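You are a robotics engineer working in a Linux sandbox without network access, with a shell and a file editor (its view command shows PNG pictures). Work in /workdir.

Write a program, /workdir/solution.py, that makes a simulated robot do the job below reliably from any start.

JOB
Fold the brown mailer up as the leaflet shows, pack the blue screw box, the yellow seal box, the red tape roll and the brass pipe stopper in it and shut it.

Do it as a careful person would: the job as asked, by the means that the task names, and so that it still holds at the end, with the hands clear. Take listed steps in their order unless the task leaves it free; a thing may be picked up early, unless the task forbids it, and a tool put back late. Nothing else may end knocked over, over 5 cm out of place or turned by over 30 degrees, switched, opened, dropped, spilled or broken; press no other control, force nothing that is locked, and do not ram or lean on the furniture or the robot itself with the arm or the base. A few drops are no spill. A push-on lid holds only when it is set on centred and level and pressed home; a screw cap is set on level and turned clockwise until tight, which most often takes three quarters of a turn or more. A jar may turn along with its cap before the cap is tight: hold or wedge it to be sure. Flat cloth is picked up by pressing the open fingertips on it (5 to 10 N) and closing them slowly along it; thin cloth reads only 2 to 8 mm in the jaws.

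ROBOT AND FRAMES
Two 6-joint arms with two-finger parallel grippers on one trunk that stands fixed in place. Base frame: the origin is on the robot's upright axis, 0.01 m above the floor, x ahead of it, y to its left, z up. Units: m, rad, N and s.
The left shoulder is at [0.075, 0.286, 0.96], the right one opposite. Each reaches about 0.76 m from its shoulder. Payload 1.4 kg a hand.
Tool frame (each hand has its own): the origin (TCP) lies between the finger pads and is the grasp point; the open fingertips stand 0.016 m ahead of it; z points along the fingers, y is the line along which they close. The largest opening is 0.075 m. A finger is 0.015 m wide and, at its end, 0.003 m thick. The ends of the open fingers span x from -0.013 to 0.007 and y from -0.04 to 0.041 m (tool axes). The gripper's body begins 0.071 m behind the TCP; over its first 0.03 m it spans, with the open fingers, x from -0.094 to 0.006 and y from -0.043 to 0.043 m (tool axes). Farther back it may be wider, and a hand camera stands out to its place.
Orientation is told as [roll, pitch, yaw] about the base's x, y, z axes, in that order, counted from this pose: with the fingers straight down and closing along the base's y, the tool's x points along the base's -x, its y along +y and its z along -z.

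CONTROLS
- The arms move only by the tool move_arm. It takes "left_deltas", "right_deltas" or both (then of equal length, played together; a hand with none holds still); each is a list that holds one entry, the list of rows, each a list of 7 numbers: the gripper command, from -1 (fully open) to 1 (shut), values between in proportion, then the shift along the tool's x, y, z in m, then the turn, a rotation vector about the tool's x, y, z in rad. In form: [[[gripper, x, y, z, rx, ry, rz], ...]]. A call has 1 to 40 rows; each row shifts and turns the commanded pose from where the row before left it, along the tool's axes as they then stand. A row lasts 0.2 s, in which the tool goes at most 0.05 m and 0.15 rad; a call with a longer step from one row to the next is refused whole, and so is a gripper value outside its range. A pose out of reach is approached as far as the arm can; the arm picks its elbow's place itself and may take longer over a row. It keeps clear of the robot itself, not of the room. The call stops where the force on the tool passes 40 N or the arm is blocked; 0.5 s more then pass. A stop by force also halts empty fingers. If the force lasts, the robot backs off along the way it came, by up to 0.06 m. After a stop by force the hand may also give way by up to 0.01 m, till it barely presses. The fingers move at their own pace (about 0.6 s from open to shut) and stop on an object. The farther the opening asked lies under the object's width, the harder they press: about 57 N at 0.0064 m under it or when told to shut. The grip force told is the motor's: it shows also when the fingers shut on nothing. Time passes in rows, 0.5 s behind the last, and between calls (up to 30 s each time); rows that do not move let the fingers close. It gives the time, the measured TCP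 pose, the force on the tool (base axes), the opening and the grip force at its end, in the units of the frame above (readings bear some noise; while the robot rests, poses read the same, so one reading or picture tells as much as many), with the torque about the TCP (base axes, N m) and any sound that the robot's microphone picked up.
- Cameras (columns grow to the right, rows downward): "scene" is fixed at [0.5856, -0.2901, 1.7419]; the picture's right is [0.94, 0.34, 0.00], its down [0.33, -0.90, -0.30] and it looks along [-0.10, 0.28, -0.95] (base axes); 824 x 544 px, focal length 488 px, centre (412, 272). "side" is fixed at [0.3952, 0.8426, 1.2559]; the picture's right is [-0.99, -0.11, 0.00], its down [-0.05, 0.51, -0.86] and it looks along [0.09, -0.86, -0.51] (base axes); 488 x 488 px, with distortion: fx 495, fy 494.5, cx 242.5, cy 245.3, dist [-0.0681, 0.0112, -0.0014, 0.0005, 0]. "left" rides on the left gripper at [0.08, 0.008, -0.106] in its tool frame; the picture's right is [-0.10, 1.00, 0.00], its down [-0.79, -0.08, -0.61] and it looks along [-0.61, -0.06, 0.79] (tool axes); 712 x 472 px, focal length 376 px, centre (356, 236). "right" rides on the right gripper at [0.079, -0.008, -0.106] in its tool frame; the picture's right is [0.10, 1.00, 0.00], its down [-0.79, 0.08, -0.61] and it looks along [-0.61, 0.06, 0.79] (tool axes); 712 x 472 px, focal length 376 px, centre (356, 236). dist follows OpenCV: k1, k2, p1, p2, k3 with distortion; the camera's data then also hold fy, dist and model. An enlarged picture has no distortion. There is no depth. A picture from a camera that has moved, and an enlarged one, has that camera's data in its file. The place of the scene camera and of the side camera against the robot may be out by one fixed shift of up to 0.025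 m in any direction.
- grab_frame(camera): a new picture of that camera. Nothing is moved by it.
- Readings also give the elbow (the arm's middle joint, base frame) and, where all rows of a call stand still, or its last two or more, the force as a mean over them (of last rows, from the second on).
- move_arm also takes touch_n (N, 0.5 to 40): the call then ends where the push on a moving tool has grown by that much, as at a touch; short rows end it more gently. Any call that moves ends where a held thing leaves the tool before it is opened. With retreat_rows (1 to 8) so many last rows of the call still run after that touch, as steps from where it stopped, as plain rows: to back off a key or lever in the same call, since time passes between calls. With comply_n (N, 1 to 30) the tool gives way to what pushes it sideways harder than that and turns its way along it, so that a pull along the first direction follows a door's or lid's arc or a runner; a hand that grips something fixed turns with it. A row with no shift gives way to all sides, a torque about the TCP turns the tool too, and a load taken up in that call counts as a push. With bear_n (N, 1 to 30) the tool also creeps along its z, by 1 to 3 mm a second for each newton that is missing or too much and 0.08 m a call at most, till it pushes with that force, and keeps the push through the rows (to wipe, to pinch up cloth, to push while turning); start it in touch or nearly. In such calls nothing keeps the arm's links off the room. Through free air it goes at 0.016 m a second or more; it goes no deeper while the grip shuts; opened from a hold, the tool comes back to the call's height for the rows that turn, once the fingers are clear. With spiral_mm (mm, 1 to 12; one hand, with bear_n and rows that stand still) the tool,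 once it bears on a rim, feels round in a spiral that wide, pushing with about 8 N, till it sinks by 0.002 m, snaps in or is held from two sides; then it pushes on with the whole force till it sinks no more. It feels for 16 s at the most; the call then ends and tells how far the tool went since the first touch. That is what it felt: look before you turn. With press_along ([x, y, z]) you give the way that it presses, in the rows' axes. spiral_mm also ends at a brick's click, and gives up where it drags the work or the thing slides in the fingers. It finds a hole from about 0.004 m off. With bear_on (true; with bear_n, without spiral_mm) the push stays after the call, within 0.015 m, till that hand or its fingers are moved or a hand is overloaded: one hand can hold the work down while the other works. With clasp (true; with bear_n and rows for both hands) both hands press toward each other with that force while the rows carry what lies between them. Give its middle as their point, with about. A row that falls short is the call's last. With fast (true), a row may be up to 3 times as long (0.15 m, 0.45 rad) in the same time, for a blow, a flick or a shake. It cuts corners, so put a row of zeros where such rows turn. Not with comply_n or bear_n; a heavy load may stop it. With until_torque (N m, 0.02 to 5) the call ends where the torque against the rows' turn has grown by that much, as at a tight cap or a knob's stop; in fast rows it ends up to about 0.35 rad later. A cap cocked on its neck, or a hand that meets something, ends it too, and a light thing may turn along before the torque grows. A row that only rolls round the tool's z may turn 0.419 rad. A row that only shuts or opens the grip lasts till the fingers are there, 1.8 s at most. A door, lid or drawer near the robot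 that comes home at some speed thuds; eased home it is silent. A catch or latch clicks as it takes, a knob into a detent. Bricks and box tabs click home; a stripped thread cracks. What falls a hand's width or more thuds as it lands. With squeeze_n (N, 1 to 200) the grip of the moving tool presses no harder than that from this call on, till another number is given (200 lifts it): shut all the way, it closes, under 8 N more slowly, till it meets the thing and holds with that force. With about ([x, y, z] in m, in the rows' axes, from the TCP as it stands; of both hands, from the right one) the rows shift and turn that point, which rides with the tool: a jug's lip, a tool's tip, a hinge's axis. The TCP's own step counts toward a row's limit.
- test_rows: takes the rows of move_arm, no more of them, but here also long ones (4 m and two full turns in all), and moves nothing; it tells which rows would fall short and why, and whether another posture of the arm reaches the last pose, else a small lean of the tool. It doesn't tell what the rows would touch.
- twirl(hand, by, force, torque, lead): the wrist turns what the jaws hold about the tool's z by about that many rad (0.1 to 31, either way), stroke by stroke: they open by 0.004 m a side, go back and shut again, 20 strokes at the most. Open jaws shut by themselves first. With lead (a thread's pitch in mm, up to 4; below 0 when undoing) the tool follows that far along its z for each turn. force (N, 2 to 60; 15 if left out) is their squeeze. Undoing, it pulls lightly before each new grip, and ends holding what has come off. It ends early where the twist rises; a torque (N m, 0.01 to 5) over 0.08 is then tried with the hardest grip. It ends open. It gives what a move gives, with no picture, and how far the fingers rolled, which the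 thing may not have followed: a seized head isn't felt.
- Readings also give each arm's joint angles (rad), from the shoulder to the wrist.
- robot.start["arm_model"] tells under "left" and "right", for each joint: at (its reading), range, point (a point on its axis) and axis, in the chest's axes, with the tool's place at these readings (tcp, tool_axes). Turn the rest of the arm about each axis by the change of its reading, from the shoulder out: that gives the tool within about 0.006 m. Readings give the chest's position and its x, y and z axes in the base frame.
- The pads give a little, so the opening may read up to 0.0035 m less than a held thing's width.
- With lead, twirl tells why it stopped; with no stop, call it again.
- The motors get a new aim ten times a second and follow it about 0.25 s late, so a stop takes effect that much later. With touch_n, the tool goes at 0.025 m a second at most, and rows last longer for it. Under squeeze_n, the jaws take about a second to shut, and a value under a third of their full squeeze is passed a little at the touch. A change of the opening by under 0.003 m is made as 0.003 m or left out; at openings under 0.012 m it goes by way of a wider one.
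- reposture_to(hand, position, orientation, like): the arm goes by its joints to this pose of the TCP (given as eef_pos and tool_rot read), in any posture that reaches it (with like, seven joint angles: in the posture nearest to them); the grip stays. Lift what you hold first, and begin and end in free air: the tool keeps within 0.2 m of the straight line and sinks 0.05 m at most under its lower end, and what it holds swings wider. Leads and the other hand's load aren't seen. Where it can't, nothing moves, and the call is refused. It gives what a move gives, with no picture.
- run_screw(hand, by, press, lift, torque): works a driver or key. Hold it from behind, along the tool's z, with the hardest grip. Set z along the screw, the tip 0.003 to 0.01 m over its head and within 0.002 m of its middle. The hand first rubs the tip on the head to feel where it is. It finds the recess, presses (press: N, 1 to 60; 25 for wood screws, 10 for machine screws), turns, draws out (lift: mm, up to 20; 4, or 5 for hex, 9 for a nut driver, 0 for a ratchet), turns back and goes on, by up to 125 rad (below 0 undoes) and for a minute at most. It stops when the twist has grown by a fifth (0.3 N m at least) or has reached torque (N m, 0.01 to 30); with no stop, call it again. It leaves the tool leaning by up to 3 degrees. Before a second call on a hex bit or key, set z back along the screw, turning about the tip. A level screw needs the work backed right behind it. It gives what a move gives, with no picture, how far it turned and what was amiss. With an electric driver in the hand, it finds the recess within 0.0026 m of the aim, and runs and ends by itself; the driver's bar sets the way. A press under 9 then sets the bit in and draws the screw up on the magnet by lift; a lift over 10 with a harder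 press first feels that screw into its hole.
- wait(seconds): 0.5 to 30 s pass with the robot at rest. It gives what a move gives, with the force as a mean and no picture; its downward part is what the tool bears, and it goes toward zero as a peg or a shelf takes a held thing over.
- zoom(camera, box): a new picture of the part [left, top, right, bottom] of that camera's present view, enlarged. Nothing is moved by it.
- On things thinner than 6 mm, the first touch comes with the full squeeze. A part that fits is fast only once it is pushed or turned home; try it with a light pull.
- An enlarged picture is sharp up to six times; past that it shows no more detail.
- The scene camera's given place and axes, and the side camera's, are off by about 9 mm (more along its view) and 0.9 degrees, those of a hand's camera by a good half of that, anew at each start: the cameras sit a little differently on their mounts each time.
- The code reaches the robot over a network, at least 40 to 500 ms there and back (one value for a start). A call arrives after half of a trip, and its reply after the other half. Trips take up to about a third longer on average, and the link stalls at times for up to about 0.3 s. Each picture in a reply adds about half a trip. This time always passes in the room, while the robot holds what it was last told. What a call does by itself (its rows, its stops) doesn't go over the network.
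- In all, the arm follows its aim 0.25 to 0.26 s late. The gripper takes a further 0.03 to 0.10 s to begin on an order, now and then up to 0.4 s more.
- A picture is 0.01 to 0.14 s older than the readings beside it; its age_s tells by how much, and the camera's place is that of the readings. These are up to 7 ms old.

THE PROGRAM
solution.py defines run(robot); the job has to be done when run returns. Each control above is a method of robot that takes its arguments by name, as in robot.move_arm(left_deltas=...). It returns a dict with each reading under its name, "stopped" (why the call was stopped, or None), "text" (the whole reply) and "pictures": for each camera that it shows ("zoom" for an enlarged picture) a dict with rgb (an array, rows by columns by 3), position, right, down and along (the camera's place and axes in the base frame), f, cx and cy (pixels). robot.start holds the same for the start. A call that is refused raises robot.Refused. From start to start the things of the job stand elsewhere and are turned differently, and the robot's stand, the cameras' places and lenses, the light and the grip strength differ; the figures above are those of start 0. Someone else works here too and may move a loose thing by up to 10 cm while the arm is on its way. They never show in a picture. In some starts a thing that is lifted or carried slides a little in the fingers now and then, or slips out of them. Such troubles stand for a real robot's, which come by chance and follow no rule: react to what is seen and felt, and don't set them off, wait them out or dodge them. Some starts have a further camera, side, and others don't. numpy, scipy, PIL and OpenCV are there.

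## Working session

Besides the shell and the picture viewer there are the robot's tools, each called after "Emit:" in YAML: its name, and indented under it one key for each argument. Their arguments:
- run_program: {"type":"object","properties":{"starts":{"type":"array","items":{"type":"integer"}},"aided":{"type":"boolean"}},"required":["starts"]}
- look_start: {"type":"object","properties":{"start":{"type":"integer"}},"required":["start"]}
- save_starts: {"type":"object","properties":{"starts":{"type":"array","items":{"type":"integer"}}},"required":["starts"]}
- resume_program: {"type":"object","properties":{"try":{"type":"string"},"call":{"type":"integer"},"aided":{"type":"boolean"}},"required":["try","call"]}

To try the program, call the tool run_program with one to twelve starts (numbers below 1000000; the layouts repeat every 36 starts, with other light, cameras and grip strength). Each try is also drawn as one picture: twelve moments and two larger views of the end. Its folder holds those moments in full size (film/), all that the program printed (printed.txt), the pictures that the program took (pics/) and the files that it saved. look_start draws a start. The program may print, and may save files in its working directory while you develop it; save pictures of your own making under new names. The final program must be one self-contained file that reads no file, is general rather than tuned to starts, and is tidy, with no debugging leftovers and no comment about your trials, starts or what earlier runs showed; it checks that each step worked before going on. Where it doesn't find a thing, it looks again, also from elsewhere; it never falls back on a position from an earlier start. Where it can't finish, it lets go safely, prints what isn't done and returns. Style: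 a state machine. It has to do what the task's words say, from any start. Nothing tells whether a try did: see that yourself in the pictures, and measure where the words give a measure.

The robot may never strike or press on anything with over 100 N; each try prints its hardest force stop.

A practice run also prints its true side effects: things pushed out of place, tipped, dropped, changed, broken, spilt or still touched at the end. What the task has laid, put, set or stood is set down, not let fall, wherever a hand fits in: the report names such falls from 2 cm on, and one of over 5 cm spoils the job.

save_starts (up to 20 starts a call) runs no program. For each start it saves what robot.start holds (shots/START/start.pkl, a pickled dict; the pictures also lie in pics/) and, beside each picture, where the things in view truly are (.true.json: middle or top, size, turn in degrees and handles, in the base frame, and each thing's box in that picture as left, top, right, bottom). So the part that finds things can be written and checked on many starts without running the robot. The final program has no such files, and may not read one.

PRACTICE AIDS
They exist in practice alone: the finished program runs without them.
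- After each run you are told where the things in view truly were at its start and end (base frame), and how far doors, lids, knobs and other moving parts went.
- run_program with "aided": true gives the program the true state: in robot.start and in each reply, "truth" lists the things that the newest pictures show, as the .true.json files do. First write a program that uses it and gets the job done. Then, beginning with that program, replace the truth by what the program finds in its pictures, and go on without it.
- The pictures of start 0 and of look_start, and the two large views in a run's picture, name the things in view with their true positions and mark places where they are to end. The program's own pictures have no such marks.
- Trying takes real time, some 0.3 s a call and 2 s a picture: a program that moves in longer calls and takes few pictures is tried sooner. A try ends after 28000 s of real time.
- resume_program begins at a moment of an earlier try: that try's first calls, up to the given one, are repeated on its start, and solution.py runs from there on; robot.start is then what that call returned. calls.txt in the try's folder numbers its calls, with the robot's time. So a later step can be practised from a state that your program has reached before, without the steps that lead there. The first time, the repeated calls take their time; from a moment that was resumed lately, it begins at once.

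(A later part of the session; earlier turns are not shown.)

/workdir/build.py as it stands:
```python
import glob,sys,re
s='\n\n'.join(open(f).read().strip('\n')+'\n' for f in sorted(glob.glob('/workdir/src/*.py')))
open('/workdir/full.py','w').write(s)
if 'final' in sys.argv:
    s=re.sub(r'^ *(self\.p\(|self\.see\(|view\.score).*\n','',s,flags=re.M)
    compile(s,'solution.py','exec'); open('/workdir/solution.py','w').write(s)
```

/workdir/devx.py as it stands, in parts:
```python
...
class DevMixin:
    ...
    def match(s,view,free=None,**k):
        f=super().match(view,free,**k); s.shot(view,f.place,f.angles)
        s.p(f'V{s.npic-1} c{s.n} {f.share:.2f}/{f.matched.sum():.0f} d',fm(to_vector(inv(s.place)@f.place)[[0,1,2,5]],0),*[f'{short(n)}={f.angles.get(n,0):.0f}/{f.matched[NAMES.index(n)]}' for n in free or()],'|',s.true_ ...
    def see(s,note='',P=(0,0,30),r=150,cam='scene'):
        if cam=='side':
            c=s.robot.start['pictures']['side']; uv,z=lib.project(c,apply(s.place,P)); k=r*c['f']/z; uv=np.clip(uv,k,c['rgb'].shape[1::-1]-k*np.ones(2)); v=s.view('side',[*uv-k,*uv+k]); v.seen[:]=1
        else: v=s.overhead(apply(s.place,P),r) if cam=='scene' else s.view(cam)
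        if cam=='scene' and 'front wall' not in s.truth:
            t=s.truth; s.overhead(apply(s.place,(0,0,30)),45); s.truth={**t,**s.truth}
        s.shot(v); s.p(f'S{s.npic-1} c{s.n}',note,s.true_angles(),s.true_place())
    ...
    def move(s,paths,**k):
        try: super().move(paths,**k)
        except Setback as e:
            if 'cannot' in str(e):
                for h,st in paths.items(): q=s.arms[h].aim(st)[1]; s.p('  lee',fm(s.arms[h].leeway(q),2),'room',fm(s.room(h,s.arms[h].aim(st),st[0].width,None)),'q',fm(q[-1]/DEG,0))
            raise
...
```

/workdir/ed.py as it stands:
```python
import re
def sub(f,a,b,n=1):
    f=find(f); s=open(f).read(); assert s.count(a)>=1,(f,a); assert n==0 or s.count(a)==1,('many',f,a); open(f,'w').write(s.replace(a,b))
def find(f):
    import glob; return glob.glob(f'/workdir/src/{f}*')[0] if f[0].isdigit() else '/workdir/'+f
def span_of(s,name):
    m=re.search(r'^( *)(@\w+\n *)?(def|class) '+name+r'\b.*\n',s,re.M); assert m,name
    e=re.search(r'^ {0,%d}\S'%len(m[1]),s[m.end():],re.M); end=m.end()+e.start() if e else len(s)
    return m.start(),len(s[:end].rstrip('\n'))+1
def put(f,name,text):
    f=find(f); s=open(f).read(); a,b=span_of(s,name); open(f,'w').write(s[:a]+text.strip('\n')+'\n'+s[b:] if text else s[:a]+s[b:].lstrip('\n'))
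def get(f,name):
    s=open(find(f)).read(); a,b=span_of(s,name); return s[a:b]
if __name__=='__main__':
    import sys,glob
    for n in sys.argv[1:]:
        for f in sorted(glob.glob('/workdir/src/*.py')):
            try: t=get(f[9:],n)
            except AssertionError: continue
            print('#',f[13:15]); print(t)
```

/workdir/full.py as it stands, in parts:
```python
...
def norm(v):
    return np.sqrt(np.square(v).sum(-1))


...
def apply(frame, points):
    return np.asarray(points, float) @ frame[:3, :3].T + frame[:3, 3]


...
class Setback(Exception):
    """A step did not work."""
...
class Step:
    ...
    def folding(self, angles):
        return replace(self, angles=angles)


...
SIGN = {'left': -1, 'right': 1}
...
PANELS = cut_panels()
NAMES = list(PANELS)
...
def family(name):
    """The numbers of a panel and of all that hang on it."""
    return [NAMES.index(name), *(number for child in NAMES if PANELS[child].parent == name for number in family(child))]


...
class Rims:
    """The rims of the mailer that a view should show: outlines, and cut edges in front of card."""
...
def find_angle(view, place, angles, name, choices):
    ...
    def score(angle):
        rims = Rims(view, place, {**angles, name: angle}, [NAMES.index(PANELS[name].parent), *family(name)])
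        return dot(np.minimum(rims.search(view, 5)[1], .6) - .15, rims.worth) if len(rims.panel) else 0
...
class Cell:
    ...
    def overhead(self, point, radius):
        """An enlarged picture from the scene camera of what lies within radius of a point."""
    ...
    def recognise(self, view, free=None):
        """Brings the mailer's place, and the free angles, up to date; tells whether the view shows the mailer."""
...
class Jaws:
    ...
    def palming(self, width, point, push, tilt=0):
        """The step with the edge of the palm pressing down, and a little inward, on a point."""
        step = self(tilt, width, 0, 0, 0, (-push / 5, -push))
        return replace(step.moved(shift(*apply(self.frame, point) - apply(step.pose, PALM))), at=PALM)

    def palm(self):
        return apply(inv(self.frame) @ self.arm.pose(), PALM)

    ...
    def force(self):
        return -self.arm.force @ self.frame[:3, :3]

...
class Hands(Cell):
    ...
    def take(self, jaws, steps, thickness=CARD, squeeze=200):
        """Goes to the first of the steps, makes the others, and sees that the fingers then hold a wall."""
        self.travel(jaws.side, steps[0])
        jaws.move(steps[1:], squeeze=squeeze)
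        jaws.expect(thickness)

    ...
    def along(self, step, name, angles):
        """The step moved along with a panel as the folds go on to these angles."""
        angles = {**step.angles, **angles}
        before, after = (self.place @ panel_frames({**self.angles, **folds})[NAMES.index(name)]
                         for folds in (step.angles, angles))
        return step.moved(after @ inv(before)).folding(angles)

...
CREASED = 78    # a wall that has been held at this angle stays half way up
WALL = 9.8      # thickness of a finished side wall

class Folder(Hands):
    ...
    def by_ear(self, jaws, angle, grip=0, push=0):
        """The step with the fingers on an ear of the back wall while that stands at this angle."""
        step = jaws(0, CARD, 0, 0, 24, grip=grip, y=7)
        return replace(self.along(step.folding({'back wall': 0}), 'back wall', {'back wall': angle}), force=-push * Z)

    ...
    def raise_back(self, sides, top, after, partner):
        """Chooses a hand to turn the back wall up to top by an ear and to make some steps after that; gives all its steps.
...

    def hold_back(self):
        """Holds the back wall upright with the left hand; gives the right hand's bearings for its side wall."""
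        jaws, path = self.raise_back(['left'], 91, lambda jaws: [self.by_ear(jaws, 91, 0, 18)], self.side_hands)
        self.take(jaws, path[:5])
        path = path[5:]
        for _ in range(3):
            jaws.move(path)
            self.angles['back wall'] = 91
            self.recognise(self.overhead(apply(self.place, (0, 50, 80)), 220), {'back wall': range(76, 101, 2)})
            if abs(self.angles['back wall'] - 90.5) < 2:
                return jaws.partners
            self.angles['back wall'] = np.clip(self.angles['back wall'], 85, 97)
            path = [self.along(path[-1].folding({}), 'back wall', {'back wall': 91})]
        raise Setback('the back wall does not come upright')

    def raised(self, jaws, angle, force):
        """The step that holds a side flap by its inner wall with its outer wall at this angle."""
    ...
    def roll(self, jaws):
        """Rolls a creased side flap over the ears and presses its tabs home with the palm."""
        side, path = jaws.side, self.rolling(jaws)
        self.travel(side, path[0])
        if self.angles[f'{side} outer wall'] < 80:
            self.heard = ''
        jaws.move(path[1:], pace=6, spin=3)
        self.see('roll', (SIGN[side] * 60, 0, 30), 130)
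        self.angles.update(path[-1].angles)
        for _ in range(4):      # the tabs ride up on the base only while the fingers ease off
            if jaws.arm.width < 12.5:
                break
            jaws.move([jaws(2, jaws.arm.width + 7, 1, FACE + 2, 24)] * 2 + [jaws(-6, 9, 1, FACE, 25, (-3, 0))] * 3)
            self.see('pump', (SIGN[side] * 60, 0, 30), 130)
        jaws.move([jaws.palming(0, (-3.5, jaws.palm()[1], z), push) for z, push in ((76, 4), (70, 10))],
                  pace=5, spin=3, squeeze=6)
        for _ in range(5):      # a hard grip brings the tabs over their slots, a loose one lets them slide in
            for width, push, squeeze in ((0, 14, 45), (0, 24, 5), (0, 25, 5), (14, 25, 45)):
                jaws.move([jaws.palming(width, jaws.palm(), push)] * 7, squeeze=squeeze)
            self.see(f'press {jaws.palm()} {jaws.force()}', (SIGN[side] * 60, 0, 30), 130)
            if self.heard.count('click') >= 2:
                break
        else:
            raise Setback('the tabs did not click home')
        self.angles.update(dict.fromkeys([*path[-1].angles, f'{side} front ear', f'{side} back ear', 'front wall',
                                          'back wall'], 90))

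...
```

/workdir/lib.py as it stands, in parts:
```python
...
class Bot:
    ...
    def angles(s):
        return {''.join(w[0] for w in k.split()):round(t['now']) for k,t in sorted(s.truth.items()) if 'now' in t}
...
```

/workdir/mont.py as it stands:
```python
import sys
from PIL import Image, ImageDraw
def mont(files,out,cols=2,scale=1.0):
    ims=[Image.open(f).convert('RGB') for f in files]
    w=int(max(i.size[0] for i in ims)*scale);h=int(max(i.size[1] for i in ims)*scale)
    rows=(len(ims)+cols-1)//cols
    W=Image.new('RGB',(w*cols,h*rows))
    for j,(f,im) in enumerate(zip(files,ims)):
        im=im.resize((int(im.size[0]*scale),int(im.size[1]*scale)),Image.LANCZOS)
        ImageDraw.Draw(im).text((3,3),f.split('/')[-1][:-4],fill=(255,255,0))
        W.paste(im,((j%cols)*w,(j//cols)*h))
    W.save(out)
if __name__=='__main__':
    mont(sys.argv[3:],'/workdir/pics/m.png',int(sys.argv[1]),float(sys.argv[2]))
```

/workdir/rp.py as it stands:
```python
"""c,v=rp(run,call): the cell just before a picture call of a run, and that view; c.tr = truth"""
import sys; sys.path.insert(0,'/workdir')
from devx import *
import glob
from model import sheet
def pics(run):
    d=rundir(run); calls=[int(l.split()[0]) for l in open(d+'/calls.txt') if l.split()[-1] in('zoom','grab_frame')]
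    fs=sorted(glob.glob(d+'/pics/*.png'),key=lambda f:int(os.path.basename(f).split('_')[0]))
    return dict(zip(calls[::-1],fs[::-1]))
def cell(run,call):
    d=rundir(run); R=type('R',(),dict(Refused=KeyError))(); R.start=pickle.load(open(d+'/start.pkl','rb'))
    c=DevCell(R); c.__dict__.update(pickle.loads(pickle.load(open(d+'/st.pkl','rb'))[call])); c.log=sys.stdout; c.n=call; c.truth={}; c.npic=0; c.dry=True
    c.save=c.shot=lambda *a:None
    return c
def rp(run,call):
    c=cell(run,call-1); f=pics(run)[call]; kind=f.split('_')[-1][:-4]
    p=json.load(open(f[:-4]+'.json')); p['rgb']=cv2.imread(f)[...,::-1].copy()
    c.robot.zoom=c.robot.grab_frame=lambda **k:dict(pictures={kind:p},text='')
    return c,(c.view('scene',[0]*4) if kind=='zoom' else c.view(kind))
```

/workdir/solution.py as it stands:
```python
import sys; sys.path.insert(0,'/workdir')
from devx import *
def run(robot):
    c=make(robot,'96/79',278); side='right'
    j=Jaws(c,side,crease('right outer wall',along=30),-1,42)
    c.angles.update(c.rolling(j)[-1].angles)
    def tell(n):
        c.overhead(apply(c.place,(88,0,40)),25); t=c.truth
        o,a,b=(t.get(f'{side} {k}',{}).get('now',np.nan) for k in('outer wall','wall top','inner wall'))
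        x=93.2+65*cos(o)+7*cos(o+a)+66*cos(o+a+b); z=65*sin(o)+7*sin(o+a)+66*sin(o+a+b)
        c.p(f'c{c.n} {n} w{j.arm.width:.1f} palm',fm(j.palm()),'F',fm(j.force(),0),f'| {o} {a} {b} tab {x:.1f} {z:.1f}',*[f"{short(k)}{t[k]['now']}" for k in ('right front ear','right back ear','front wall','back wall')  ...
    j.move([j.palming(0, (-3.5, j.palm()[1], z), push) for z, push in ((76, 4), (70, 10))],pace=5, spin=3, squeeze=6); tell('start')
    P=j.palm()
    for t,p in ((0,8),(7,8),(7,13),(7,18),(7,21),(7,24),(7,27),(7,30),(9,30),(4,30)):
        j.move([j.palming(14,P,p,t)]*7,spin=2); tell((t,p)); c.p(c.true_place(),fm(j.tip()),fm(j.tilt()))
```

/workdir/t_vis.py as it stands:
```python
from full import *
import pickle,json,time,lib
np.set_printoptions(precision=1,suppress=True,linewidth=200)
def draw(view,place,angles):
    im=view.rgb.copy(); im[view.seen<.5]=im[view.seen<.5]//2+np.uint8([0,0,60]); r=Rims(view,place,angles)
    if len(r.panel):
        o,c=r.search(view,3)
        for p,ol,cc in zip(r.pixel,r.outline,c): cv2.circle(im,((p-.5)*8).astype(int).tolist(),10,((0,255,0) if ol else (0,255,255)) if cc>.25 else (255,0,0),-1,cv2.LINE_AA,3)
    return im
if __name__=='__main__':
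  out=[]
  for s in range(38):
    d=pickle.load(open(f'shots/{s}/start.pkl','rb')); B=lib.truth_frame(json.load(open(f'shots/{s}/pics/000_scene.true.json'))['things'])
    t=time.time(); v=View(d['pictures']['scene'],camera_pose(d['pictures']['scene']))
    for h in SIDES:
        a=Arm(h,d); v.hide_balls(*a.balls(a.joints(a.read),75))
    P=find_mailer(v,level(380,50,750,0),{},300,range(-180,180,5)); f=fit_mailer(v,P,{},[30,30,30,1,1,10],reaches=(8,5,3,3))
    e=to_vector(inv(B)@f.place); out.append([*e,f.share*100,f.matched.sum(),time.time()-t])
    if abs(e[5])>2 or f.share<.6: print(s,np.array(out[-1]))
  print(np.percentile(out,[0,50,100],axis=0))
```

Emit:
resume_program:
  try: "096_start79"
  call: 278
  aided: true

```text
start 79: the program ran to its end; ended at 883 s after 22 calls; force stops 0; side effects: order box left back ear is still touched; order box right side is still touched; order box right roll is still touched; picture: runs/100_start79/film.png
truly, at the start (base frame, m): brown mailer middle [0.343, 0.153, 0.76], turned -78.0 degrees; blue screw box middle [0.62, -0.083, 0.77], turned 118.0 degrees; brown mailer inside top [0.347, 0.153, 0.761], turned -78.0 degrees; yellow seal box middle [0.593, -0.163, 0.77], turned 118.0 degrees; red tape roll middle [0.706, -0.115, 0.77], turned 114.0 degrees; brass pipe stopper middle [0.682, -0.044, 0.772], turned 114.0 degrees; brown mailer right inner wall middle [0.383, -0.04, 0.76], turned to 0.0 degrees (shut 90.0, open 0.0); brown mailer front wall middle [0.256, 0.134, 0.76], turned to 0.0 degrees (shut 90.0, open 0.0); brown mailer right wall top middle [0.376, -0.006, 0.76], turned to 0.0 degrees (shut 90.0, open 0.0); brown mailer right front ear middle [0.281, 0.022, 0.76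], turned to -0.0 degrees (shut 90.0, open 0.0); brown mailer right outer wall middle [0.369, 0.029, 0.76], turned to -0.0 degrees (shut 90.0, open 0.0); brown mailer left front ear middle [0.233, 0.247, 0.76], turned to -0.0 degrees (shut 90.0, open 0.0); brown mailer back wall middle [0.43, 0.171, 0.76], turned to -0.0 degrees (shut 90.0, open 0.0); brown mailer left outer wall middle [0.317, 0.276, 0.76], turned to -0.0 degrees (shut 90.0, open 0.0); brown mailer right back ear middle [0.452, 0.058, 0.76], turned to 0.0 degrees (shut 90.0, open 0.0); brown mailer left wall top middle [0.309, 0.311, 0.76], turned to 0.0 degrees (shut 90.0, open 0.0)
truly, at the end (base frame, m): brown mailer middle [0.424, 0.072, 0.76], turned -84.0 degrees; blue screw box middle [0.62, -0.083, 0.77], turned 118.0 degrees; yellow seal box middle [0.593, -0.163, 0.77], turned 118.0 degrees; red tape roll middle [0.706, -0.115, 0.77], turned 114.0 degrees; brass pipe stopper middle [0.682, -0.044, 0.772], turned 114.0 degrees; brown mailer right inner wall middle [0.433, -0.014, 0.792], turned to 86.2 degrees (shut 90.0, open 0.0); brown mailer right outer wall middle [0.433, -0.021, 0.792], turned to 90.2 degrees (shut 90.0, open 0.0); brown mailer left back ear middle [0.446, 0.165, 0.79], turned to 89.0 degrees (shut 90.0, open 0.0); brown mailer right wall top middle [0.433, -0.017, 0.824], turned to 94.2 degrees (shut 90.0, open 0.0); brown mailer right front ear middle [0.401, -0.021, 0.792], turned to 89.9 degrees (shut 90.0, open 0.0); brown mailer left front ear middle [0.383, 0.156, 0.792], turned to 95.1 degrees (shut 90.0, open 0.0); brown mailer left outer wall middle [0.412, 0.197, 0.76], turned to 0.3 degrees (shut 90.0, open 0.0); brown mailer left wall top middle [0.408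, 0.233, 0.76], turned to 0.3 degrees (shut 90.0, open 0.0); brown mailer left lid wing middle [0.468, 0.183, 0.88], turned to 0.1 degrees (shut 90.0, open 0.0); brown mailer back wall middle [0.48, 0.078, 0.792], turned to 91.2 degrees (shut 90.0, open 0.0); brown mailer right lid wing middle [0.49, -0.028, 0.88], turned to -1.4 degrees (shut 90.0, open 0.0)
truly, parts that move: brown mailer right inner wall turns from 90 (shut) to 0 (open) degrees: 0 at the start, 0 to 122.9 on the way, 86.2 at the end; brown mailer front wall turns from 90 (shut) to 0 (open) degrees: 0 at the start, 0 to 0 on the way, 0 at the end; brown mailer right wall top turns from 90 (shut) to 0 (open) degrees: 0 at the start, 0 to 94.3 on the way, 94.2 at the end; brown mailer right front ear turns from 90 (shut) to 0 (open) degrees: -0 at the start, -0 to 90 on the way, 89.9 at the end; brown mailer right outer wall turns from 90 (shut) to 0 (open) degrees: -0 at the start, -0 to 90.4 on the way, 90.2 at the end; brown mailer left front ear turns from 90 (shut) to 0 (open) degrees: -0 at the start, -0 to 95.1 on the way, 95.1 at the end; brown mailer back wall turns from 90 (shut) to 0 (open) degrees: -0 at the start, -0 to 91.3 on the way, 91.2 at the end; brown mailer left outer wall turns from 90 (shut) to 0 (open) degrees: -0 at the start, -0 to 0.3 on the way, 0.3 at the end
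```

```bash
cd /workdir && cat $(ls -d runs/* | tail -1)/log.txt
```

```text
c280 start w10.3 palm -4.9 -64.1 68.8 F -2 -2 -8 | 90.4 58.0 120.6 tab 85.6 2.7 rfe90.0 bw91.3
c282 (0, 8) w14.1 palm -6.1 -64.4 69.1 F -2 0 -9 | 90.1 57.4 117.1 tab 81.0 3.1 rfe89.8 bw91.3
@11 9 -3 y-0 t0 -6.9 -2.9 12.1 -0.9
c284 (7, 8) w14.4 palm -8.0 -64.5 68.9 F -1 -2 -7 | 90.4 59.1 120.0 tab 86.1 2.6 rfe90.0 bw91.3
@11 9 -3 y-0 t0 -3.0 -3.7 11.3 5.3
c286 (7, 13) w14.4 palm -8.7 -64.3 68.7 F -1 -2 -13 | 90.4 62.5 116.8 tab 86.2 2.2 rfe90.0 bw91.3
@11 9 -3 y-0 t0 -3.8 -3.1 11.6 5.2
c288 (7, 18) w14.4 palm -9.5 -63.1 69.2 F -3 -2 -21 | 90.2 66.7 112.5 tab 85.8 1.7 rfe90.0 bw91.3
@11 9 -3 y-0 t0 -4.7 -1.6 12.4 5.2
c290 (7, 21) w14.8 palm -9.0 -63.5 68.8 F -4 -2 -23 | 90.1 68.4 111.0 tab 86.0 1.6 rfe90.0 bw91.3
@11 9 -3 y-0 t0 -3.7 -2.0 12.1 5.5
c292 (7, 24) w14.8 palm -8.8 -63.8 67.9 F -5 -2 -26 | 89.9 70.1 109.1 tab 85.7 1.4 rfe89.7 bw91.3
@11 9 -3 y-0 t0 -3.7 -2.2 11.3 5.4
c294 (7, 27) w14.8 palm -8.7 -64.4 66.2 F -5 -3 -27 | 89.9 70.8 108.2 tab 85.4 1.3 rfe89.5 bw91.3
@11 9 -3 y-0 t0 -3.7 -2.7 9.6 5.3
c296 (7, 30) w14.8 palm -8.4 -64.7 65.4 F -4 -2 -29 | 89.8 71.2 107.8 tab 85.4 1.3 rfe89.5 bw91.3
@11 9 -3 y-0 t0 -3.6 -3.1 8.7 5.3
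  c297 heard click, click
c298 (9, 30) w14.4 palm -10.2 -65.4 62.2 F -3 -2 -27 | 90.4 94.3 86.1 tab 86.7 -1.6 rfe90.0 bw91.2
@11 9 -3 y-0 t0 -3.5 -4.2 5.3 6.7
c300 (4, 30) w14.1 palm -9.9 -64.4 63.8 F -1 -4 -27 | 90.2 94.2 86.2 tab 86.7 -1.5 rfe89.9 bw91.2
@11 9 -3 y-0 t0 -7.2 -2.3 7.5 2.7
```

```bash
cd /workdir && python3 - <<'E'
from ed import *
s=get('70','roll'); a=s.index("        jaws.move([jaws.palming(0, (-3.5"); b=s.index("        self.angles.update(dict.fromkeys")
s=s[:a]+"        self.press_tabs(jaws)\n"+s[b:]
s=s.replace("ears and presses its tabs home with the palm.","ears and locks it.")
put('70','roll',s+'''
    def press_tabs(self, jaws):
        """Presses on a rolled wall with the palm, while the inner fingertip holds its tabs over their slots."""
        jaws.move([jaws.palming(0, (-3.5, jaws.palm()[1], z), push) for z, push in ((76, 4), (70, 10))],
                  pace=5, spin=3, squeeze=6)
        point = jaws.palm()
        for tilt in (9, 11, 7):
            jaws.move([jaws.palming(14, point, 8, part * tilt) for part in (0, 0, 1, 1)], spin=2)
            for push in (18, 24, 27, 30, 33, 36):
                home = self.heard.count('click') >= 2
                jaws.move([jaws.palming(14, point, push, tilt)] * 7)
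                self.see(f'press {tilt} {push} {jaws.palm()} {jaws.force()}', (SIGN[jaws.side] * 88, 0, 40), 30)
                if home or norm(jaws.force()) > 33:
                    break
            if self.heard.count('click') >= 2:
                jaws.move([jaws.palming(14, point, 8)])
                return
        raise Setback('the tabs did not click home')
''')
E
./rs 96/79 258 lock_right_wall 1 bring_tray; ./sl 096_start80 turn_front_ears 24 150; sed -i 's/{f.matched\[NAMES.index(n)\]}/{f.matched[NAMES.index(n)]:.0f}/' devx.py
```

```text
== 276 turn_front_ears
bring 329 119 -46 -> 405 116 -84 1.00
tow 1 left 0 0.53
V39 c283 0.94/626 d 1 -1 0 -0 | fw87 lbe99 lfe-11 liw22
V40 c284 0.94/626 d -0 0 -0 -0 | fw87 lbe99 lfe-11 liw22
choose left 1 -90 -90 -58 23 ease 0.20 | -1 40 125 5
S41 c293 swung fw88 lbe99 lfe160 rbe88 rfe-11 riw23 @9 11 -2 y-2 t0
V42 c295 0.77/259 d -1 -1 -1 -0 lfe=96/12.166845697500626 | fw87 lbe99 lfe95 rbe88 rfe-11 riw23
V43 c299 0.93/613 d 1 1 1 0 | fw87 lbe99 lfe95 liw22
choose right -1 100 90 -58 23 ease 0.18 | -1 -20 -125 5
S44 c308 swung lbe99 lfe95 liw22 rbe88 rfe159 @9 11 -3 y-2 t0
V45 c310 0.71/276 d -1 -2 -0 0 rfe=-1/8.588762423826921 | fw88 lbe99 lfe95 liw22 rbe88 rfe95
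!! 311 the right front ear does not stay in
   at turn_front_ears
S46 c312 failed fw88 lbe99 lfe95 liw22 rbe88 rfe95 @10 13 -3 y-2 t0
== 318 turn_front_ears
bring 401 115 -84 -> 405 116 -84 1.00
V47 c319 0.88/583 d 1 1 0 -0 | fw88 lbe99 lfe95 liw22
choose right -1 100 90 -58 23 ease 0.19 | -1 -20 -125 5
!! 325 the right hand does not hold what it should
   at turn_front_ears swing_ear take expect
S48 c327 failed lbe99 lfe95 liw22 rbe88 rfe95 riw23 @9 11 -3 y-2 t0
== 333 turn_front_ears
bring 403 115 -84 -> 405 116 -84 1.00
```

Emit:
resume_program:
  try: "096_start79"
  call: 258
  aided: true

```text
start 79: the program ran to its end; ended at 999 s after 95 calls; force stops 0; side effects: none; picture: runs/101_start79/film.png
truly, at the start (base frame, m): brown mailer middle [0.343, 0.153, 0.76], turned -78.0 degrees; blue screw box middle [0.62, -0.083, 0.77], turned 118.0 degrees; brown mailer inside top [0.347, 0.153, 0.761], turned -78.0 degrees; yellow seal box middle [0.593, -0.163, 0.77], turned 118.0 degrees; red tape roll middle [0.706, -0.115, 0.77], turned 114.0 degrees; brass pipe stopper middle [0.682, -0.044, 0.772], turned 114.0 degrees; brown mailer right inner wall middle [0.383, -0.04, 0.76], turned to 0.0 degrees (shut 90.0, open 0.0); brown mailer front wall middle [0.256, 0.134, 0.76], turned to 0.0 degrees (shut 90.0, open 0.0); brown mailer right wall top middle [0.376, -0.006, 0.76], turned to 0.0 degrees (shut 90.0, open 0.0); brown mailer right front ear middle [0.281, 0.022, 0.76], turned to -0.0 degrees (shut 90.0, open 0.0); brown mailer right outer wall middle [0.369, 0.029, 0.76], turned to -0.0 degrees (shut 90.0, open 0.0); brown mailer left front ear middle [0.233, 0.247, 0.76], turned to -0.0 degrees (shut 90.0, open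 0.0); brown mailer back wall middle [0.43, 0.171, 0.76], turned to -0.0 degrees (shut 90.0, open 0.0); brown mailer left outer wall middle [0.317, 0.276, 0.76], turned to -0.0 degrees (shut 90.0, open 0.0); brown mailer right back ear middle [0.452, 0.058, 0.76], turned to 0.0 degrees (shut 90.0, open 0.0); brown mailer left wall top middle [0.309, 0.311, 0.76], turned to 0.0 degrees (shut 90.0, open 0.0)
truly, at the end (base frame, m): brown mailer middle [0.427, 0.075, 0.76], turned -84.0 degrees; blue screw box middle [0.62, -0.083, 0.77], turned 118.0 degrees; brown mailer inside top [0.431, 0.076, 0.761], turned -84.0 degrees; yellow seal box middle [0.593, -0.163, 0.77], turned 118.0 degrees; red tape roll middle [0.706, -0.115, 0.77], turned 114.0 degrees; brass pipe stopper middle [0.682, -0.044, 0.772], turned 114.0 degrees; brown mailer left wall top middle [0.417, 0.165, 0.825], turned to 85.7 degrees (shut 90.0, open 0.0); brown mailer right wall top middle [0.437, -0.014, 0.825], turned to 79.7 degrees (shut 90.0, open 0.0); brown mailer left lid wing middle [0.473, 0.187, 0.88], turned to 0.1 degrees (shut 90.0, open 0.0); brown mailer left inner wall middle [0.417, 0.161, 0.793], turned to 93.7 degrees (shut 90.0, open 0.0); brown mailer left outer wall middle [0.417, 0.168, 0.792], turned to 89.6 degrees (shut 90.0, open 0.0); brown mailer right lid wing middle [0.496, -0.024, 0.88], turned to -1.4 degrees (shut 90.0, open 0.0); brown mailer left back ear middle [0.448, 0.168, 0.791], turned to 89.5 degrees (shut 90.0, open 0.0); brown mailer left front ear middle [0.386, 0.162, 0.791], turned to 89.5 degrees (shut 90.0, open 0.0); brown mailer right inner wall middle [0.436, -0.01, 0.794], turned to 99.5 degrees (shut 90.0, open 0.0); brown mailer right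 outer wall middle [0.437, -0.017, 0.792], turned to 89.7 degrees (shut 90.0, open 0.0)
truly, parts that move: brown mailer right inner wall turns from 90 (shut) to 0 (open) degrees: 0 at the start, 0 to 133.6 on the way, 99.5 at the end; brown mailer front wall turns from 90 (shut) to 0 (open) degrees: 0 at the start, 0 to 146.6 on the way, 88.1 at the end; brown mailer right wall top turns from 90 (shut) to 0 (open) degrees: 0 at the start, -2.6 to 82.8 on the way, 79.7 at the end; brown mailer right front ear turns from 90 (shut) to 0 (open) degrees: -0 at the start, -23.5 to 159.1 on the way, 89.5 at the end; brown mailer right outer wall turns from 90 (shut) to 0 (open) degrees: -0 at the start, -0.1 to 90.4 on the way, 89.7 at the end; brown mailer left front ear turns from 90 (shut) to 0 (open) degrees: -0 at the start, -23.5 to 160.4 on the way, 89.5 at the end; brown mailer back wall turns from 90 (shut) to 0 (open) degrees: -0 at the start, -0.1 to 91.7 on the way, 90 at the end; brown mailer left outer wall turns from 90 (shut) to 0 (open) degrees: -0 at the start, -0.1 to 90.4 on the way, 89.6 at the end
The mailer is folded, packed and shut.
```

```bash
cd /workdir && cat $(ls -d runs/* | tail -1)/log.txt | cut -c1-150
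```

```text
== 258 lock_right_wall
V0 c259 0.89/560 d 0 0 -1 -0 | fw87 lbe97 lfe95 liw18
choose left -1 -47 -90 80 0 ease 0.21 | -1 42 93 30 | -1 30 165 0
V1 c263 0.90/324 d -0 -1 0 -0 bw=91/1 | fw87 lfe95 liw18 rbe88
S2 c270 raised bw92 lfe95 riw13 row80 rwt-3 @12 10 -3 y-1 t0
  c275 STOP stopped in row 3 (right hand): the held thing left the tool; the commanded pose is now the measured one
S3 c278 roll lfe95 riw123 rlw-2 rwt53 @11 9 -3 y-0 t0
S4 c283 press 9 18 [-10.  -63.4  67.8] [ -2.6  -0.7 -18.3] lfe95 riw114 rwt66 @11 9 -3 y-0 t0
S5 c286 press 9 24 [-10.3 -62.9  68. ] [ -2.9  -0.7 -25.1] lfe95 riw112 rwt68 @11 9 -3 y-0 t0
S6 c289 press 9 27 [ -9.1 -64.5  64.1] [ -3.7  -0.8 -25.8] lfe95 riw110 rwt70 @11 9 -3 y-0 t0
S7 c292 press 9 30 [-10.2 -63.6  65.3] [ -5.3  -2.  -31.1] lfe95 riw109 rwt71 @11 9 -3 y-0 t0
S8 c295 press 9 33 [-10.3 -63.4  65.1] [ -4.8  -2.4 -33.2] lfe95 riw108 rwt71 @11 9 -3 y-0 t0
  c296 STOP stopped in row 5 (right hand): the held thing left the tool; the commanded pose is now the measured one
S9 c300 press 11 18 [-13.8 -60.3  68.9] [ -2.2  -2.9 -21.6] lbe88 lfe95 riw110 rwt71 @10 10 -3 y1 t0
S10 c303 press 11 24 [-12.6 -62.5  67.2] [ -2.5  -1.5 -24.9] lbe88 lfe95 riw108 rwt72 @10 10 -3 y1 t0
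S11 c306 press 11 27 [-13.  -62.1  65.6] [ -2.   -3.5 -26.8] lbe88 lfe95 riw106 rwt74 @10 10 -3 y1 t0
  c307 heard click, click
S12 c309 press 11 30 [-12.9 -62.9  63.6] [ -3.8  -0.7 -31.6] lbe88 lfe95 riw98 rwt82 @10 10 -3 y1 t0
S13 c312 press 11 33 [-12.5 -62.9  63.3] [ -4.6  -1.8 -32.5] lbe88 lfe95 riw98 rwt83 @10 10 -3 y1 t0
  c313 STOP stopped in row 4 (right hand): the held thing left the tool; the commanded pose is now the measured one
== 318 lock_left_wall
  c319 travel err -0.1 -6.2 -5.0 -1.0 -2.7 2.1
  c320 travel err 1.4 4.6 -3.5 0.7 -1.8 -0.9
V14 c321 0.85/396 d -2 -0 -1 4 | fw88 lbe88 lfe95 liw18
choose right -1 39 93 10 0 ease 0.24 | 1 -45 -93 30 | 1 -25 -165 0
  c322 travel err -3.5 0.9 -3.1 -0.2 -0.3 0.5
S15 c330 raised liw11 low80 lwt-3 riw98 rwt82 @10 10 -1 y-2 t1
  c334 STOP stopped in row 40 (left hand): the held thing left the tool; the commanded pose is now the measured one
  c335 STOP stopped in row 14 (left hand): the held thing left the tool; the commanded pose is now the measured one
S16 c338 roll liw122 lwt54 riw99 rwt81 @11 13 -3 y-2 t0
  c341 heard click, click
  c341 STOP stopped in row 5 (left hand): the held thing left the tool; the commanded pose is now the measured one
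S17 c344 press 9 18 [-9.6 59.4 69.2] [ -3.1   4.8 -17.3] liw99 lwt81 riw99 rwt81 @11 15 -3 y-2 t0
  c345 STOP stopped in row 4 (left hand): the held thing left the tool; the commanded pose is now the measured one
S18 c348 press 9 24 [-10.8  59.4  68.6] [ -2.2   5.  -18.6] liw95 lwt85 riw99 rwt81 @12 16 -3 y-2 t0
== 353 <lambda>
```

```bash
cd /workdir && python3 - <<'E'
from ed import *
put('70','hold_back','''
    def hold_back(self):
        """Holds the back wall upright with the left hand; gives the right hand's bearings for its side wall."""
        jaws, path = self.raise_back(['left'], UPRIGHT, lambda jaws: [self.by_ear(jaws, UPRIGHT, 0, 17)], self.side_hands)
        self.take(jaws, path[:5])
        path = path[5:]
        for _ in range(3):
            jaws.move(path)
            self.angles['back wall'] = UPRIGHT
            self.recognise(self.overhead(apply(self.place, (0, 50, 80)), 220), {'back wall': range(76, 101, 2)})
            if abs(self.angles['back wall'] - UPRIGHT) < 2:
                return jaws.partners
            self.angles['back wall'] = np.clip(self.angles['back wall'], UPRIGHT - 6, UPRIGHT + 6)
            path = [self.along(path[-1].folding({}), 'back wall', {'back wall': UPRIGHT})]
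        raise Setback('the back wall does not come upright')
''')
sub('70',"WALL = 9.8 ","UPRIGHT = 89    # a back wall that is turned farther pinches the side wall\nWALL = 9.8 ")
E
./rs 96/79 258 lock_right_wall 1 bring_tray; python3 mont.py 2 0.9 runs/096_start80/[rv]45.png runs/096_start80/v42.png runs/096_start80/v47.png; python3 ed.py fit_mailer family
```

```text
# 40
def fit_mailer(view, place, angles, doubt, free=(), reaches=(14, 8, 4, 3, 3)):
    """Moves the mailer's place, within about doubt, and the free angles onto the picture's edges."""
    def state(v):
        return place @ from_vector(v), {**angles, **{n: angles.get(n, 0) + d for n, d in zip(loose, v[6:])}}
    loose = {**{name: 1.5 for name, angle in angles.items() if abs(angle) > 5}, **dict.fromkeys(free, 10)}
    spread = np.r_[doubt, list(loose.values())]
    v = np.zeros(len(spread))
    for reach in reaches:
        rims = Rims(view, *state(v))
        if len(rims.panel) < 10:
            return Fit(place, angles, np.zeros(len(NAMES)), 0)
        offset, clarity = rims.search(view, reach)
        target = rims.pixel + rims.normal * offset[:, None]
        weight = (clarity > .25) * np.where(rims.outline, 1, .5)

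        def misses(v):
            moved, folds = state(v)
            points = carried((moved @ panel_frames(folds))[rims.panel], rims.flat)
            return np.r_[dot(view.project(points)[0] - target, rims.normal) * weight, 2 * v / spread]

        def loss(squares):
            out = np.array([np.log1p(squares), 1 / (1 + squares), 0 * squares])
            out[0, -len(v):], out[1, -len(v):] = squares[-len(v):], 1
            return out
        v = least_squares(misses, v, loss=loss, f_scale=reach / 5, max_nfev=8).x
    good = (weight > 0) * (abs(misses(v)[:-len(v)]) < 2) * rims.worth
    return Fit(*state(v), np.bincount(rims.panel, good, len(NAMES)), good.sum() / rims.worth.sum())

# 30
def family(name):
    """The numbers of a panel and of all that hang on it."""
    return [NAMES.index(name), *(number for child in NAMES if PANELS[child].parent == name for number in family(child))]
```

Emit:
resume_program:
  try: "096_start79"
  call: 258
  aided: true

```text
start 79: the program ran to its end; ended at 961 s after 65 calls; force stops 0; side effects: none; picture: runs/102_start79/film.png
truly, at the start (base frame, m): brown mailer middle [0.343, 0.153, 0.76], turned -78.0 degrees; blue screw box middle [0.62, -0.083, 0.77], turned 118.0 degrees; brown mailer inside top [0.347, 0.153, 0.761], turned -78.0 degrees; yellow seal box middle [0.593, -0.163, 0.77], turned 118.0 degrees; red tape roll middle [0.706, -0.115, 0.77], turned 114.0 degrees; brass pipe stopper middle [0.682, -0.044, 0.772], turned 114.0 degrees; brown mailer right inner wall middle [0.383, -0.04, 0.76], turned to 0.0 degrees (shut 90.0, open 0.0); brown mailer front wall middle [0.256, 0.134, 0.76], turned to 0.0 degrees (shut 90.0, open 0.0); brown mailer right wall top middle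 [0.376, -0.006, 0.76], turned to 0.0 degrees (shut 90.0, open 0.0); brown mailer right front ear middle [0.281, 0.022, 0.76], turned to -0.0 degrees (shut 90.0, open 0.0); brown mailer right outer wall middle [0.369, 0.029, 0.76], turned to -0.0 degrees (shut 90.0, open 0.0); brown mailer left front ear middle [0.233, 0.247, 0.76], turned to -0.0 degrees (shut 90.0, open 0.0); brown mailer back wall middle [0.43, 0.171, 0.76], turned to -0.0 degrees (shut 90.0, open 0.0); brown mailer left outer wall middle [0.317, 0.276, 0.76], turned to -0.0 degrees (shut 90.0, open 0.0); brown mailer right back ear middle [0.452, 0.058, 0.76], turned to 0.0 degrees (shut 90.0, open 0.0); brown mailer left wall top middle [0.309, 0.311, 0.76], turned to 0.0 degrees (shut 90.0, open 0.0)
truly, at the end (base frame, m): brown mailer middle [0.428, 0.07, 0.76], turned -86.0 degrees; blue screw box middle [0.62, -0.083, 0.77], turned 118.0 degrees; brown mailer inside top [0.432, 0.07, 0.761], turned -86.0 degrees; yellow seal box middle [0.593, -0.163, 0.77], turned 118.0 degrees; red tape roll middle [0.706, -0.115, 0.77], turned 114.0 degrees; brass pipe stopper middle [0.682, -0.044, 0.772], turned 114.0 degrees; brown mailer left wall top middle [0.421, 0.16, 0.825], turned to 79.3 degrees (shut 90.0, open 0.0); brown mailer left lid wing middle [0.477, 0.18, 0.88], turned to 0.1 degrees (shut 90.0, open 0.0); brown mailer right wall top middle [0.434, -0.02, 0.825], turned to 87.4 degrees (shut 90.0, open 0.0); brown mailer right lid wing middle [0.492, -0.032, 0.88], turned to 0.3 degrees (shut 90.0, open 0.0); brown mailer left inner wall middle [0.422, 0.156, 0.794], turned to 99.9 degrees (shut 90.0, open 0.0); brown mailer left outer wall middle [0.421, 0.163, 0.792], turned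 to 89.7 degrees (shut 90.0, open 0.0); brown mailer left front ear middle [0.39, 0.158, 0.791], turned to 89.5 degrees (shut 90.0, open 0.0); brown mailer right inner wall middle [0.434, -0.016, 0.793], turned to 91.9 degrees (shut 90.0, open 0.0); brown mailer right outer wall middle [0.434, -0.023, 0.792], turned to 89.6 degrees (shut 90.0, open 0.0); brown mailer right front ear middle [0.402, -0.022, 0.791], turned to 89.5 degrees (shut 90.0, open 0.0)
truly, parts that move: brown mailer right inner wall turns from 90 (shut) to 0 (open) degrees: 0 at the start, 0 to 138.7 on the way, 91.9 at the end; brown mailer front wall turns from 90 (shut) to 0 (open) degrees: 0 at the start, 0 to 88.1 on the way, 88.1 at the end; brown mailer right wall top turns from 90 (shut) to 0 (open) degrees: 0 at the start, -2.8 to 88.8 on the way, 87.4 at the end; brown mailer right front ear turns from 90 (shut) to 0 (open) degrees: -0 at the start, -0 to 90 on the way, 89.5 at the end; brown mailer right outer wall turns from 90 (shut) to 0 (open) degrees: -0 at the start, -0 to 90.4 on the way, 89.6 at the end; brown mailer left front ear turns from 90 (shut) to 0 (open) degrees: -0 at the start, -0 to 95.2 on the way, 89.5 at the end; brown mailer back wall turns from 90 (shut) to 0 (open) degrees: -0 at the start, -0 to 90.2 on the way, 90 at the end; brown mailer left outer wall turns from 90 (shut) to 0 (open) degrees: -0 at the start, -0 to 90.4 on the way, 89.7 at the end
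The mailer is folded, packed and shut.
```

```bash
cd /workdir && cat $(ls -d runs/* | tail -1)/log.txt | cut -c1-120 | grep -v "STOP\|travel"
```

```text
== 258 lock_right_wall
V0 c259 0.89/561 d 0 0 -0 -0 | fw87 lbe97 lfe95 liw18
choose left -1 -47 -90 80 0 ease 0.21 | -1 42 93 30 | -1 30 165 0
V1 c263 0.89/320 d 0 0 0 -0 bw=89/1 | fw87 lfe95 liw18 rbe88
S2 c270 raised lfe95 riw12 row81 rwt-3 @12 10 -3 y-1 t0
S3 c277 roll lfe95 riw124 rwt50 @11 10 -3 y-1 t0
  c280 heard click, click
S4 c282 press 9 18 [-11.  -64.2  66.5] [ -0.7   0.9 -17.9] lfe95 riw99 rwt81 @11 10 -3 y-1 t0
S5 c285 press 9 24 [-12.  -63.2  66.4] [ -1.2  -1.2 -22.9] lfe95 riw92 rwt88 @11 10 -3 y-1 t0
== 290 lock_left_wall
V6 c293 0.86/408 d -1 -0 -1 -0 | fw88 lfe95 liw18
choose right -1 39 93 10 0 ease 0.24 | 1 -45 -93 30 | 1 -25 -165 0
S7 c302 raised liw14 low80 lwt-2 riw92 @12 11 -3 y-1 t0
S8 c310 roll liw121 lwt58 riw92 @11 13 -3 y-1 t0
  c313 heard click, click
S9 c315 press 9 18 [-9.7 64.3 68.7] [ -2.4   2.8 -13.4] liw101 lwt80 riw92 @11 13 -3 y-1 t0
S10 c318 press 9 24 [-11.2  62.5  69.8] [ -1.9   3.  -19.5] liw101 lwt80 riw92 @11 13 -3 y-1 t0
== 323 <lambda>
```

View /workdir/pics/m.png

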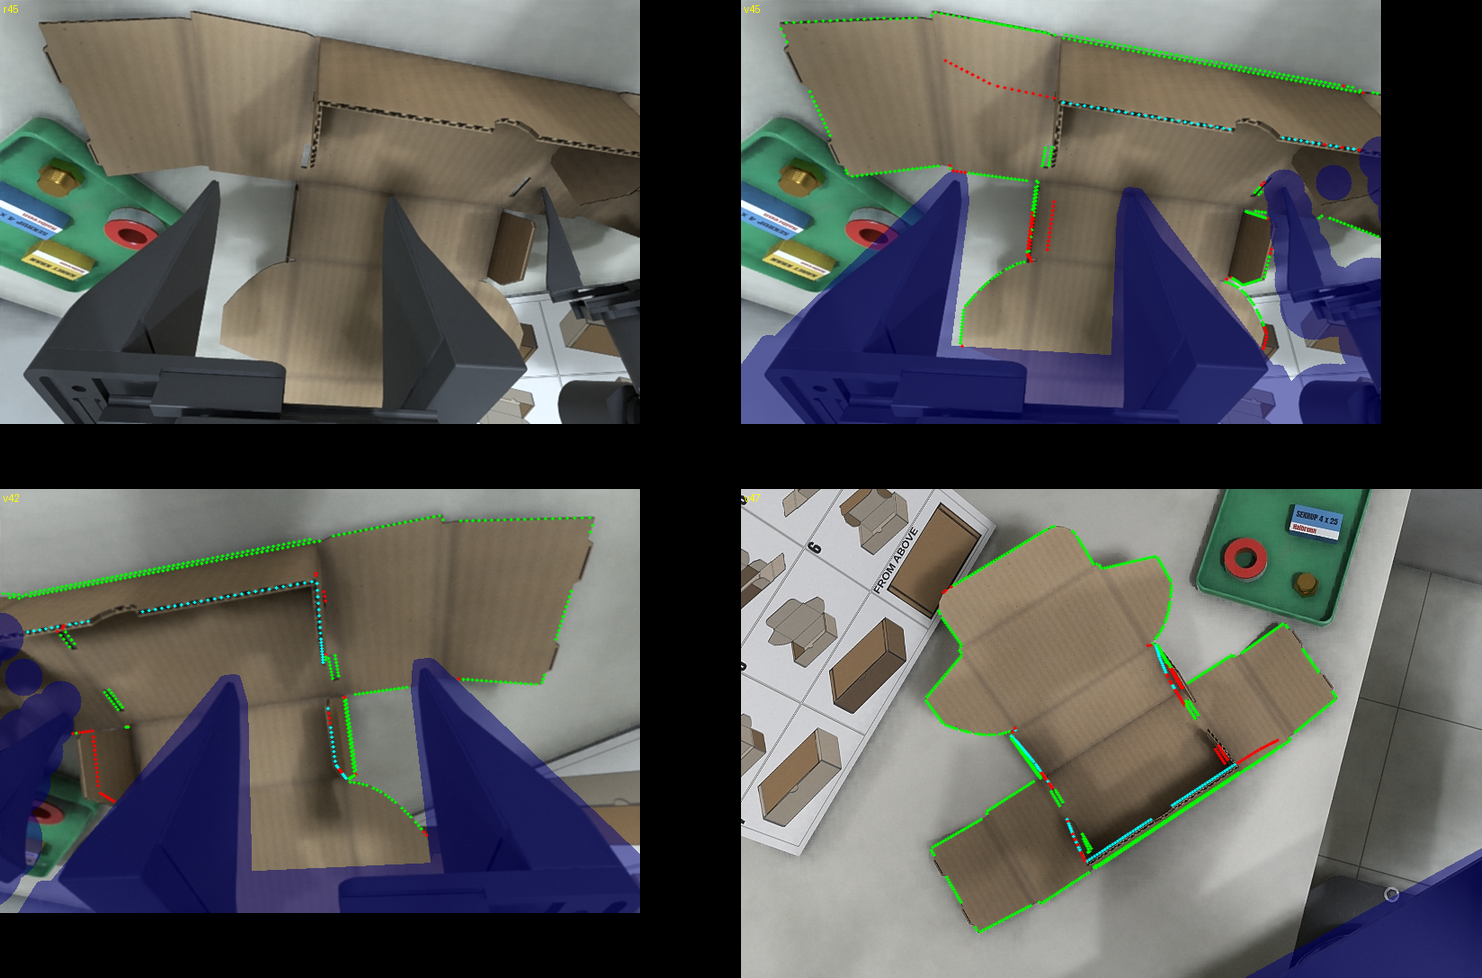

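```bash
cd /workdir; python3 - <<'E'
from ed import *
sub('70',"                home = self.heard.count('click') >= 2\n","")
sub('70',"if home or norm(jaws.force()) > 33:","if norm(jaws.force()) > (24 if self.heard.count('click') >= 2 else 33):")
E
cat ang.py; python3 build.py
```

```text
"""ang.py RUNS : re-measure free angles on all stored pictures; prints errors"""
import sys; sys.path.insert(0,'/workdir')
from rp import *
import re
from multiprocessing import Pool
LONG={short(n):n for n in NAMES}
def one(run):
    d=rundir(run); out=[]; P=pics(run)
    for l in open(d+'/log.txt'):
        m=re.match(r'V\d+ c(\d+) (\S+) .* (\w+)=(-?\d+)/\d+ \| (.*)',l)
        if not m: continue
        k,n=int(m[1]),LONG[m[3]]; t=re.search(r'\b'+m[3]+r'(-?\d+)',m[5]); c,v=rp(run,k)
        if n=='back wall' and 'zoom' in P[k] and abs(c.arms['left'].width)<5: c.angles[n]=91; ch=range(60,105,2); t=t or [0,90]
        else: ch={'back wall':range(0,60,2),'tuck':range(0,70,4)}.get(n,range(0,112,4))
        if not t: continue
        f=Cell.match(c,v,{n:ch}); out.append((m[3],'z' if 'zoom' in P[k] else 'h',int(t[1]),int(m[4]),f.angles[n],f.share,f.matched.sum(),float(m[2].split('/')[0]),run,k))
    return out
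with Pool(2) as p: R=sum(p.map(one,sys.argv[1:]),[])
for key in sorted({r[:2] for r in R}):
    rs=[r for r in R if r[:2]==key]; print(key,len(rs),'old',fm([np.median([abs(r[3]-r[2]) for r in rs]),max(abs(r[3]-r[2]) for r in rs)]),'new',fm([np.median([abs(r[4]-r[2]) for r in rs]),max(abs(r[4]-r[2]) for r in rs)]),'min share',fm([min(r[7] for r in rs),min(r[5] for r in rs)],2),fm(min(r[6] for r in rs),0),[(r[8],r[9],r[2],round(r[4])) for r in rs if abs(r[4]-r[2])>6])
```

```bash
cd /workdir && python3 - <<'E'
from ed import *
sub('ang.py',r"(\w+)=(-?\d+)/\d+ \|",r"(\w+)=(-?\d+)/[\d.]+ \|")
sub('ang.py',".get(n,range(0,112,4))",".get(n,range(-20*('front ear' in n),112,4))")
E
R="96/72 96/74 96/78 96/80 96/81 96/82 96/83 95/37 95/40 95/52 95/66"
time OMP_NUM_THREADS=1 python3 ang.py $R; python3 - <<'E'
from ed import *
sub('40',"rims = Rims(view, place, {**angles, name: angle}, [NAMES.index(PANELS[name].parent), *family(name)])","rims = Rims(view, place, {**angles, name: angle})")
E
python3 build.py; time OMP_NUM_THREADS=1 python3 ang.py $R
```

```text
('bw', 'z') 28 old 1.0 30.0 new 0.8 6.2 min share 0.63 0.63 201 [('96/74', 273, 92, 86)]
('fw', 'h') 24 old 1.0 6.0 new 0.8 5.3 min share 0.55 0.66 105 []
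('fw', 'z') 8 old 2.0 4.0 new 2.0 3.8 min share 0.87 0.87 477 []
('lbe', 'h') 22 old 1.0 2.0 new 0.6 1.5 min share 0.85 0.85 110 []
('lfe', 'h') 10 old 1.0 1.0 new 1.1 1.4 min share 0.70 0.70 226 []
('liw', 'h') 15 old 1.0 1.0 new 0.6 1.4 min share 0.76 0.76 111 []
('llw', 'z') 2 old 30.0 30.0 new 26.8 30.3 min share 0.76 0.60 196 [('96/83', 517, 103, 80), ('96/83', 539, 103, 73)]
('rbe', 'h') 24 old 1.0 1.0 new 0.7 1.3 min share 0.69 0.69 145 []
('rfe', 'h') 10 old 1.0 96.0 new 0.9 95.6 min share 0.64 0.64 178 [('96/80', 310, 95, -1)]
('riw', 'h') 11 old 0.0 1.0 new 0.3 0.8 min share 0.82 0.82 115 []
('tf', 'z') 3 old 28.0 33.0 new 3.3 28.5 min share 0.77 0.74 246 [('95/40', 501, 44, 16)]
('bw', 'z') 28 old 1.0 30.0 new 0.8 5.0 min share 0.63 0.63 201 []
('fw', 'h') 24 old 1.0 6.0 new 0.8 12.1 min share 0.55 0.66 105 [('96/81', 169, 87, 75)]
('fw', 'z') 8 old 2.0 4.0 new 2.0 3.8 min share 0.87 0.87 477 []
('lbe', 'h') 22 old 1.0 2.0 new 0.6 1.5 min share 0.85 0.85 110 []
('lfe', 'h') 10 old 1.0 1.0 new 1.2 1.4 min share 0.70 0.70 226 []
('liw', 'h') 15 old 1.0 1.0 new 0.6 1.4 min share 0.76 0.76 111 []
('llw', 'z') 2 old 30.0 30.0 new 11.3 20.3 min share 0.76 0.59 195 [('96/83', 517, 103, 83)]
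('rbe', 'h') 24 old 1.0 1.0 new 0.7 1.3 min share 0.69 0.68 145 []
('rfe', 'h') 10 old 1.0 96.0 new 0.6 1.6 min share 0.64 0.64 178 []
('riw', 'h') 11 old 0.0 1.0 new 0.3 0.8 min share 0.82 0.82 115 []
('tf', 'z') 3 old 28.0 33.0 new 3.3 28.5 min share 0.77 0.74 246 [('95/40', 501, 44, 16)]
real	0m55.058s
user	1m46.117s
sys	0m1.154s

real	1m16.843s
user	2m30.026s
sys	0m1.105s
```

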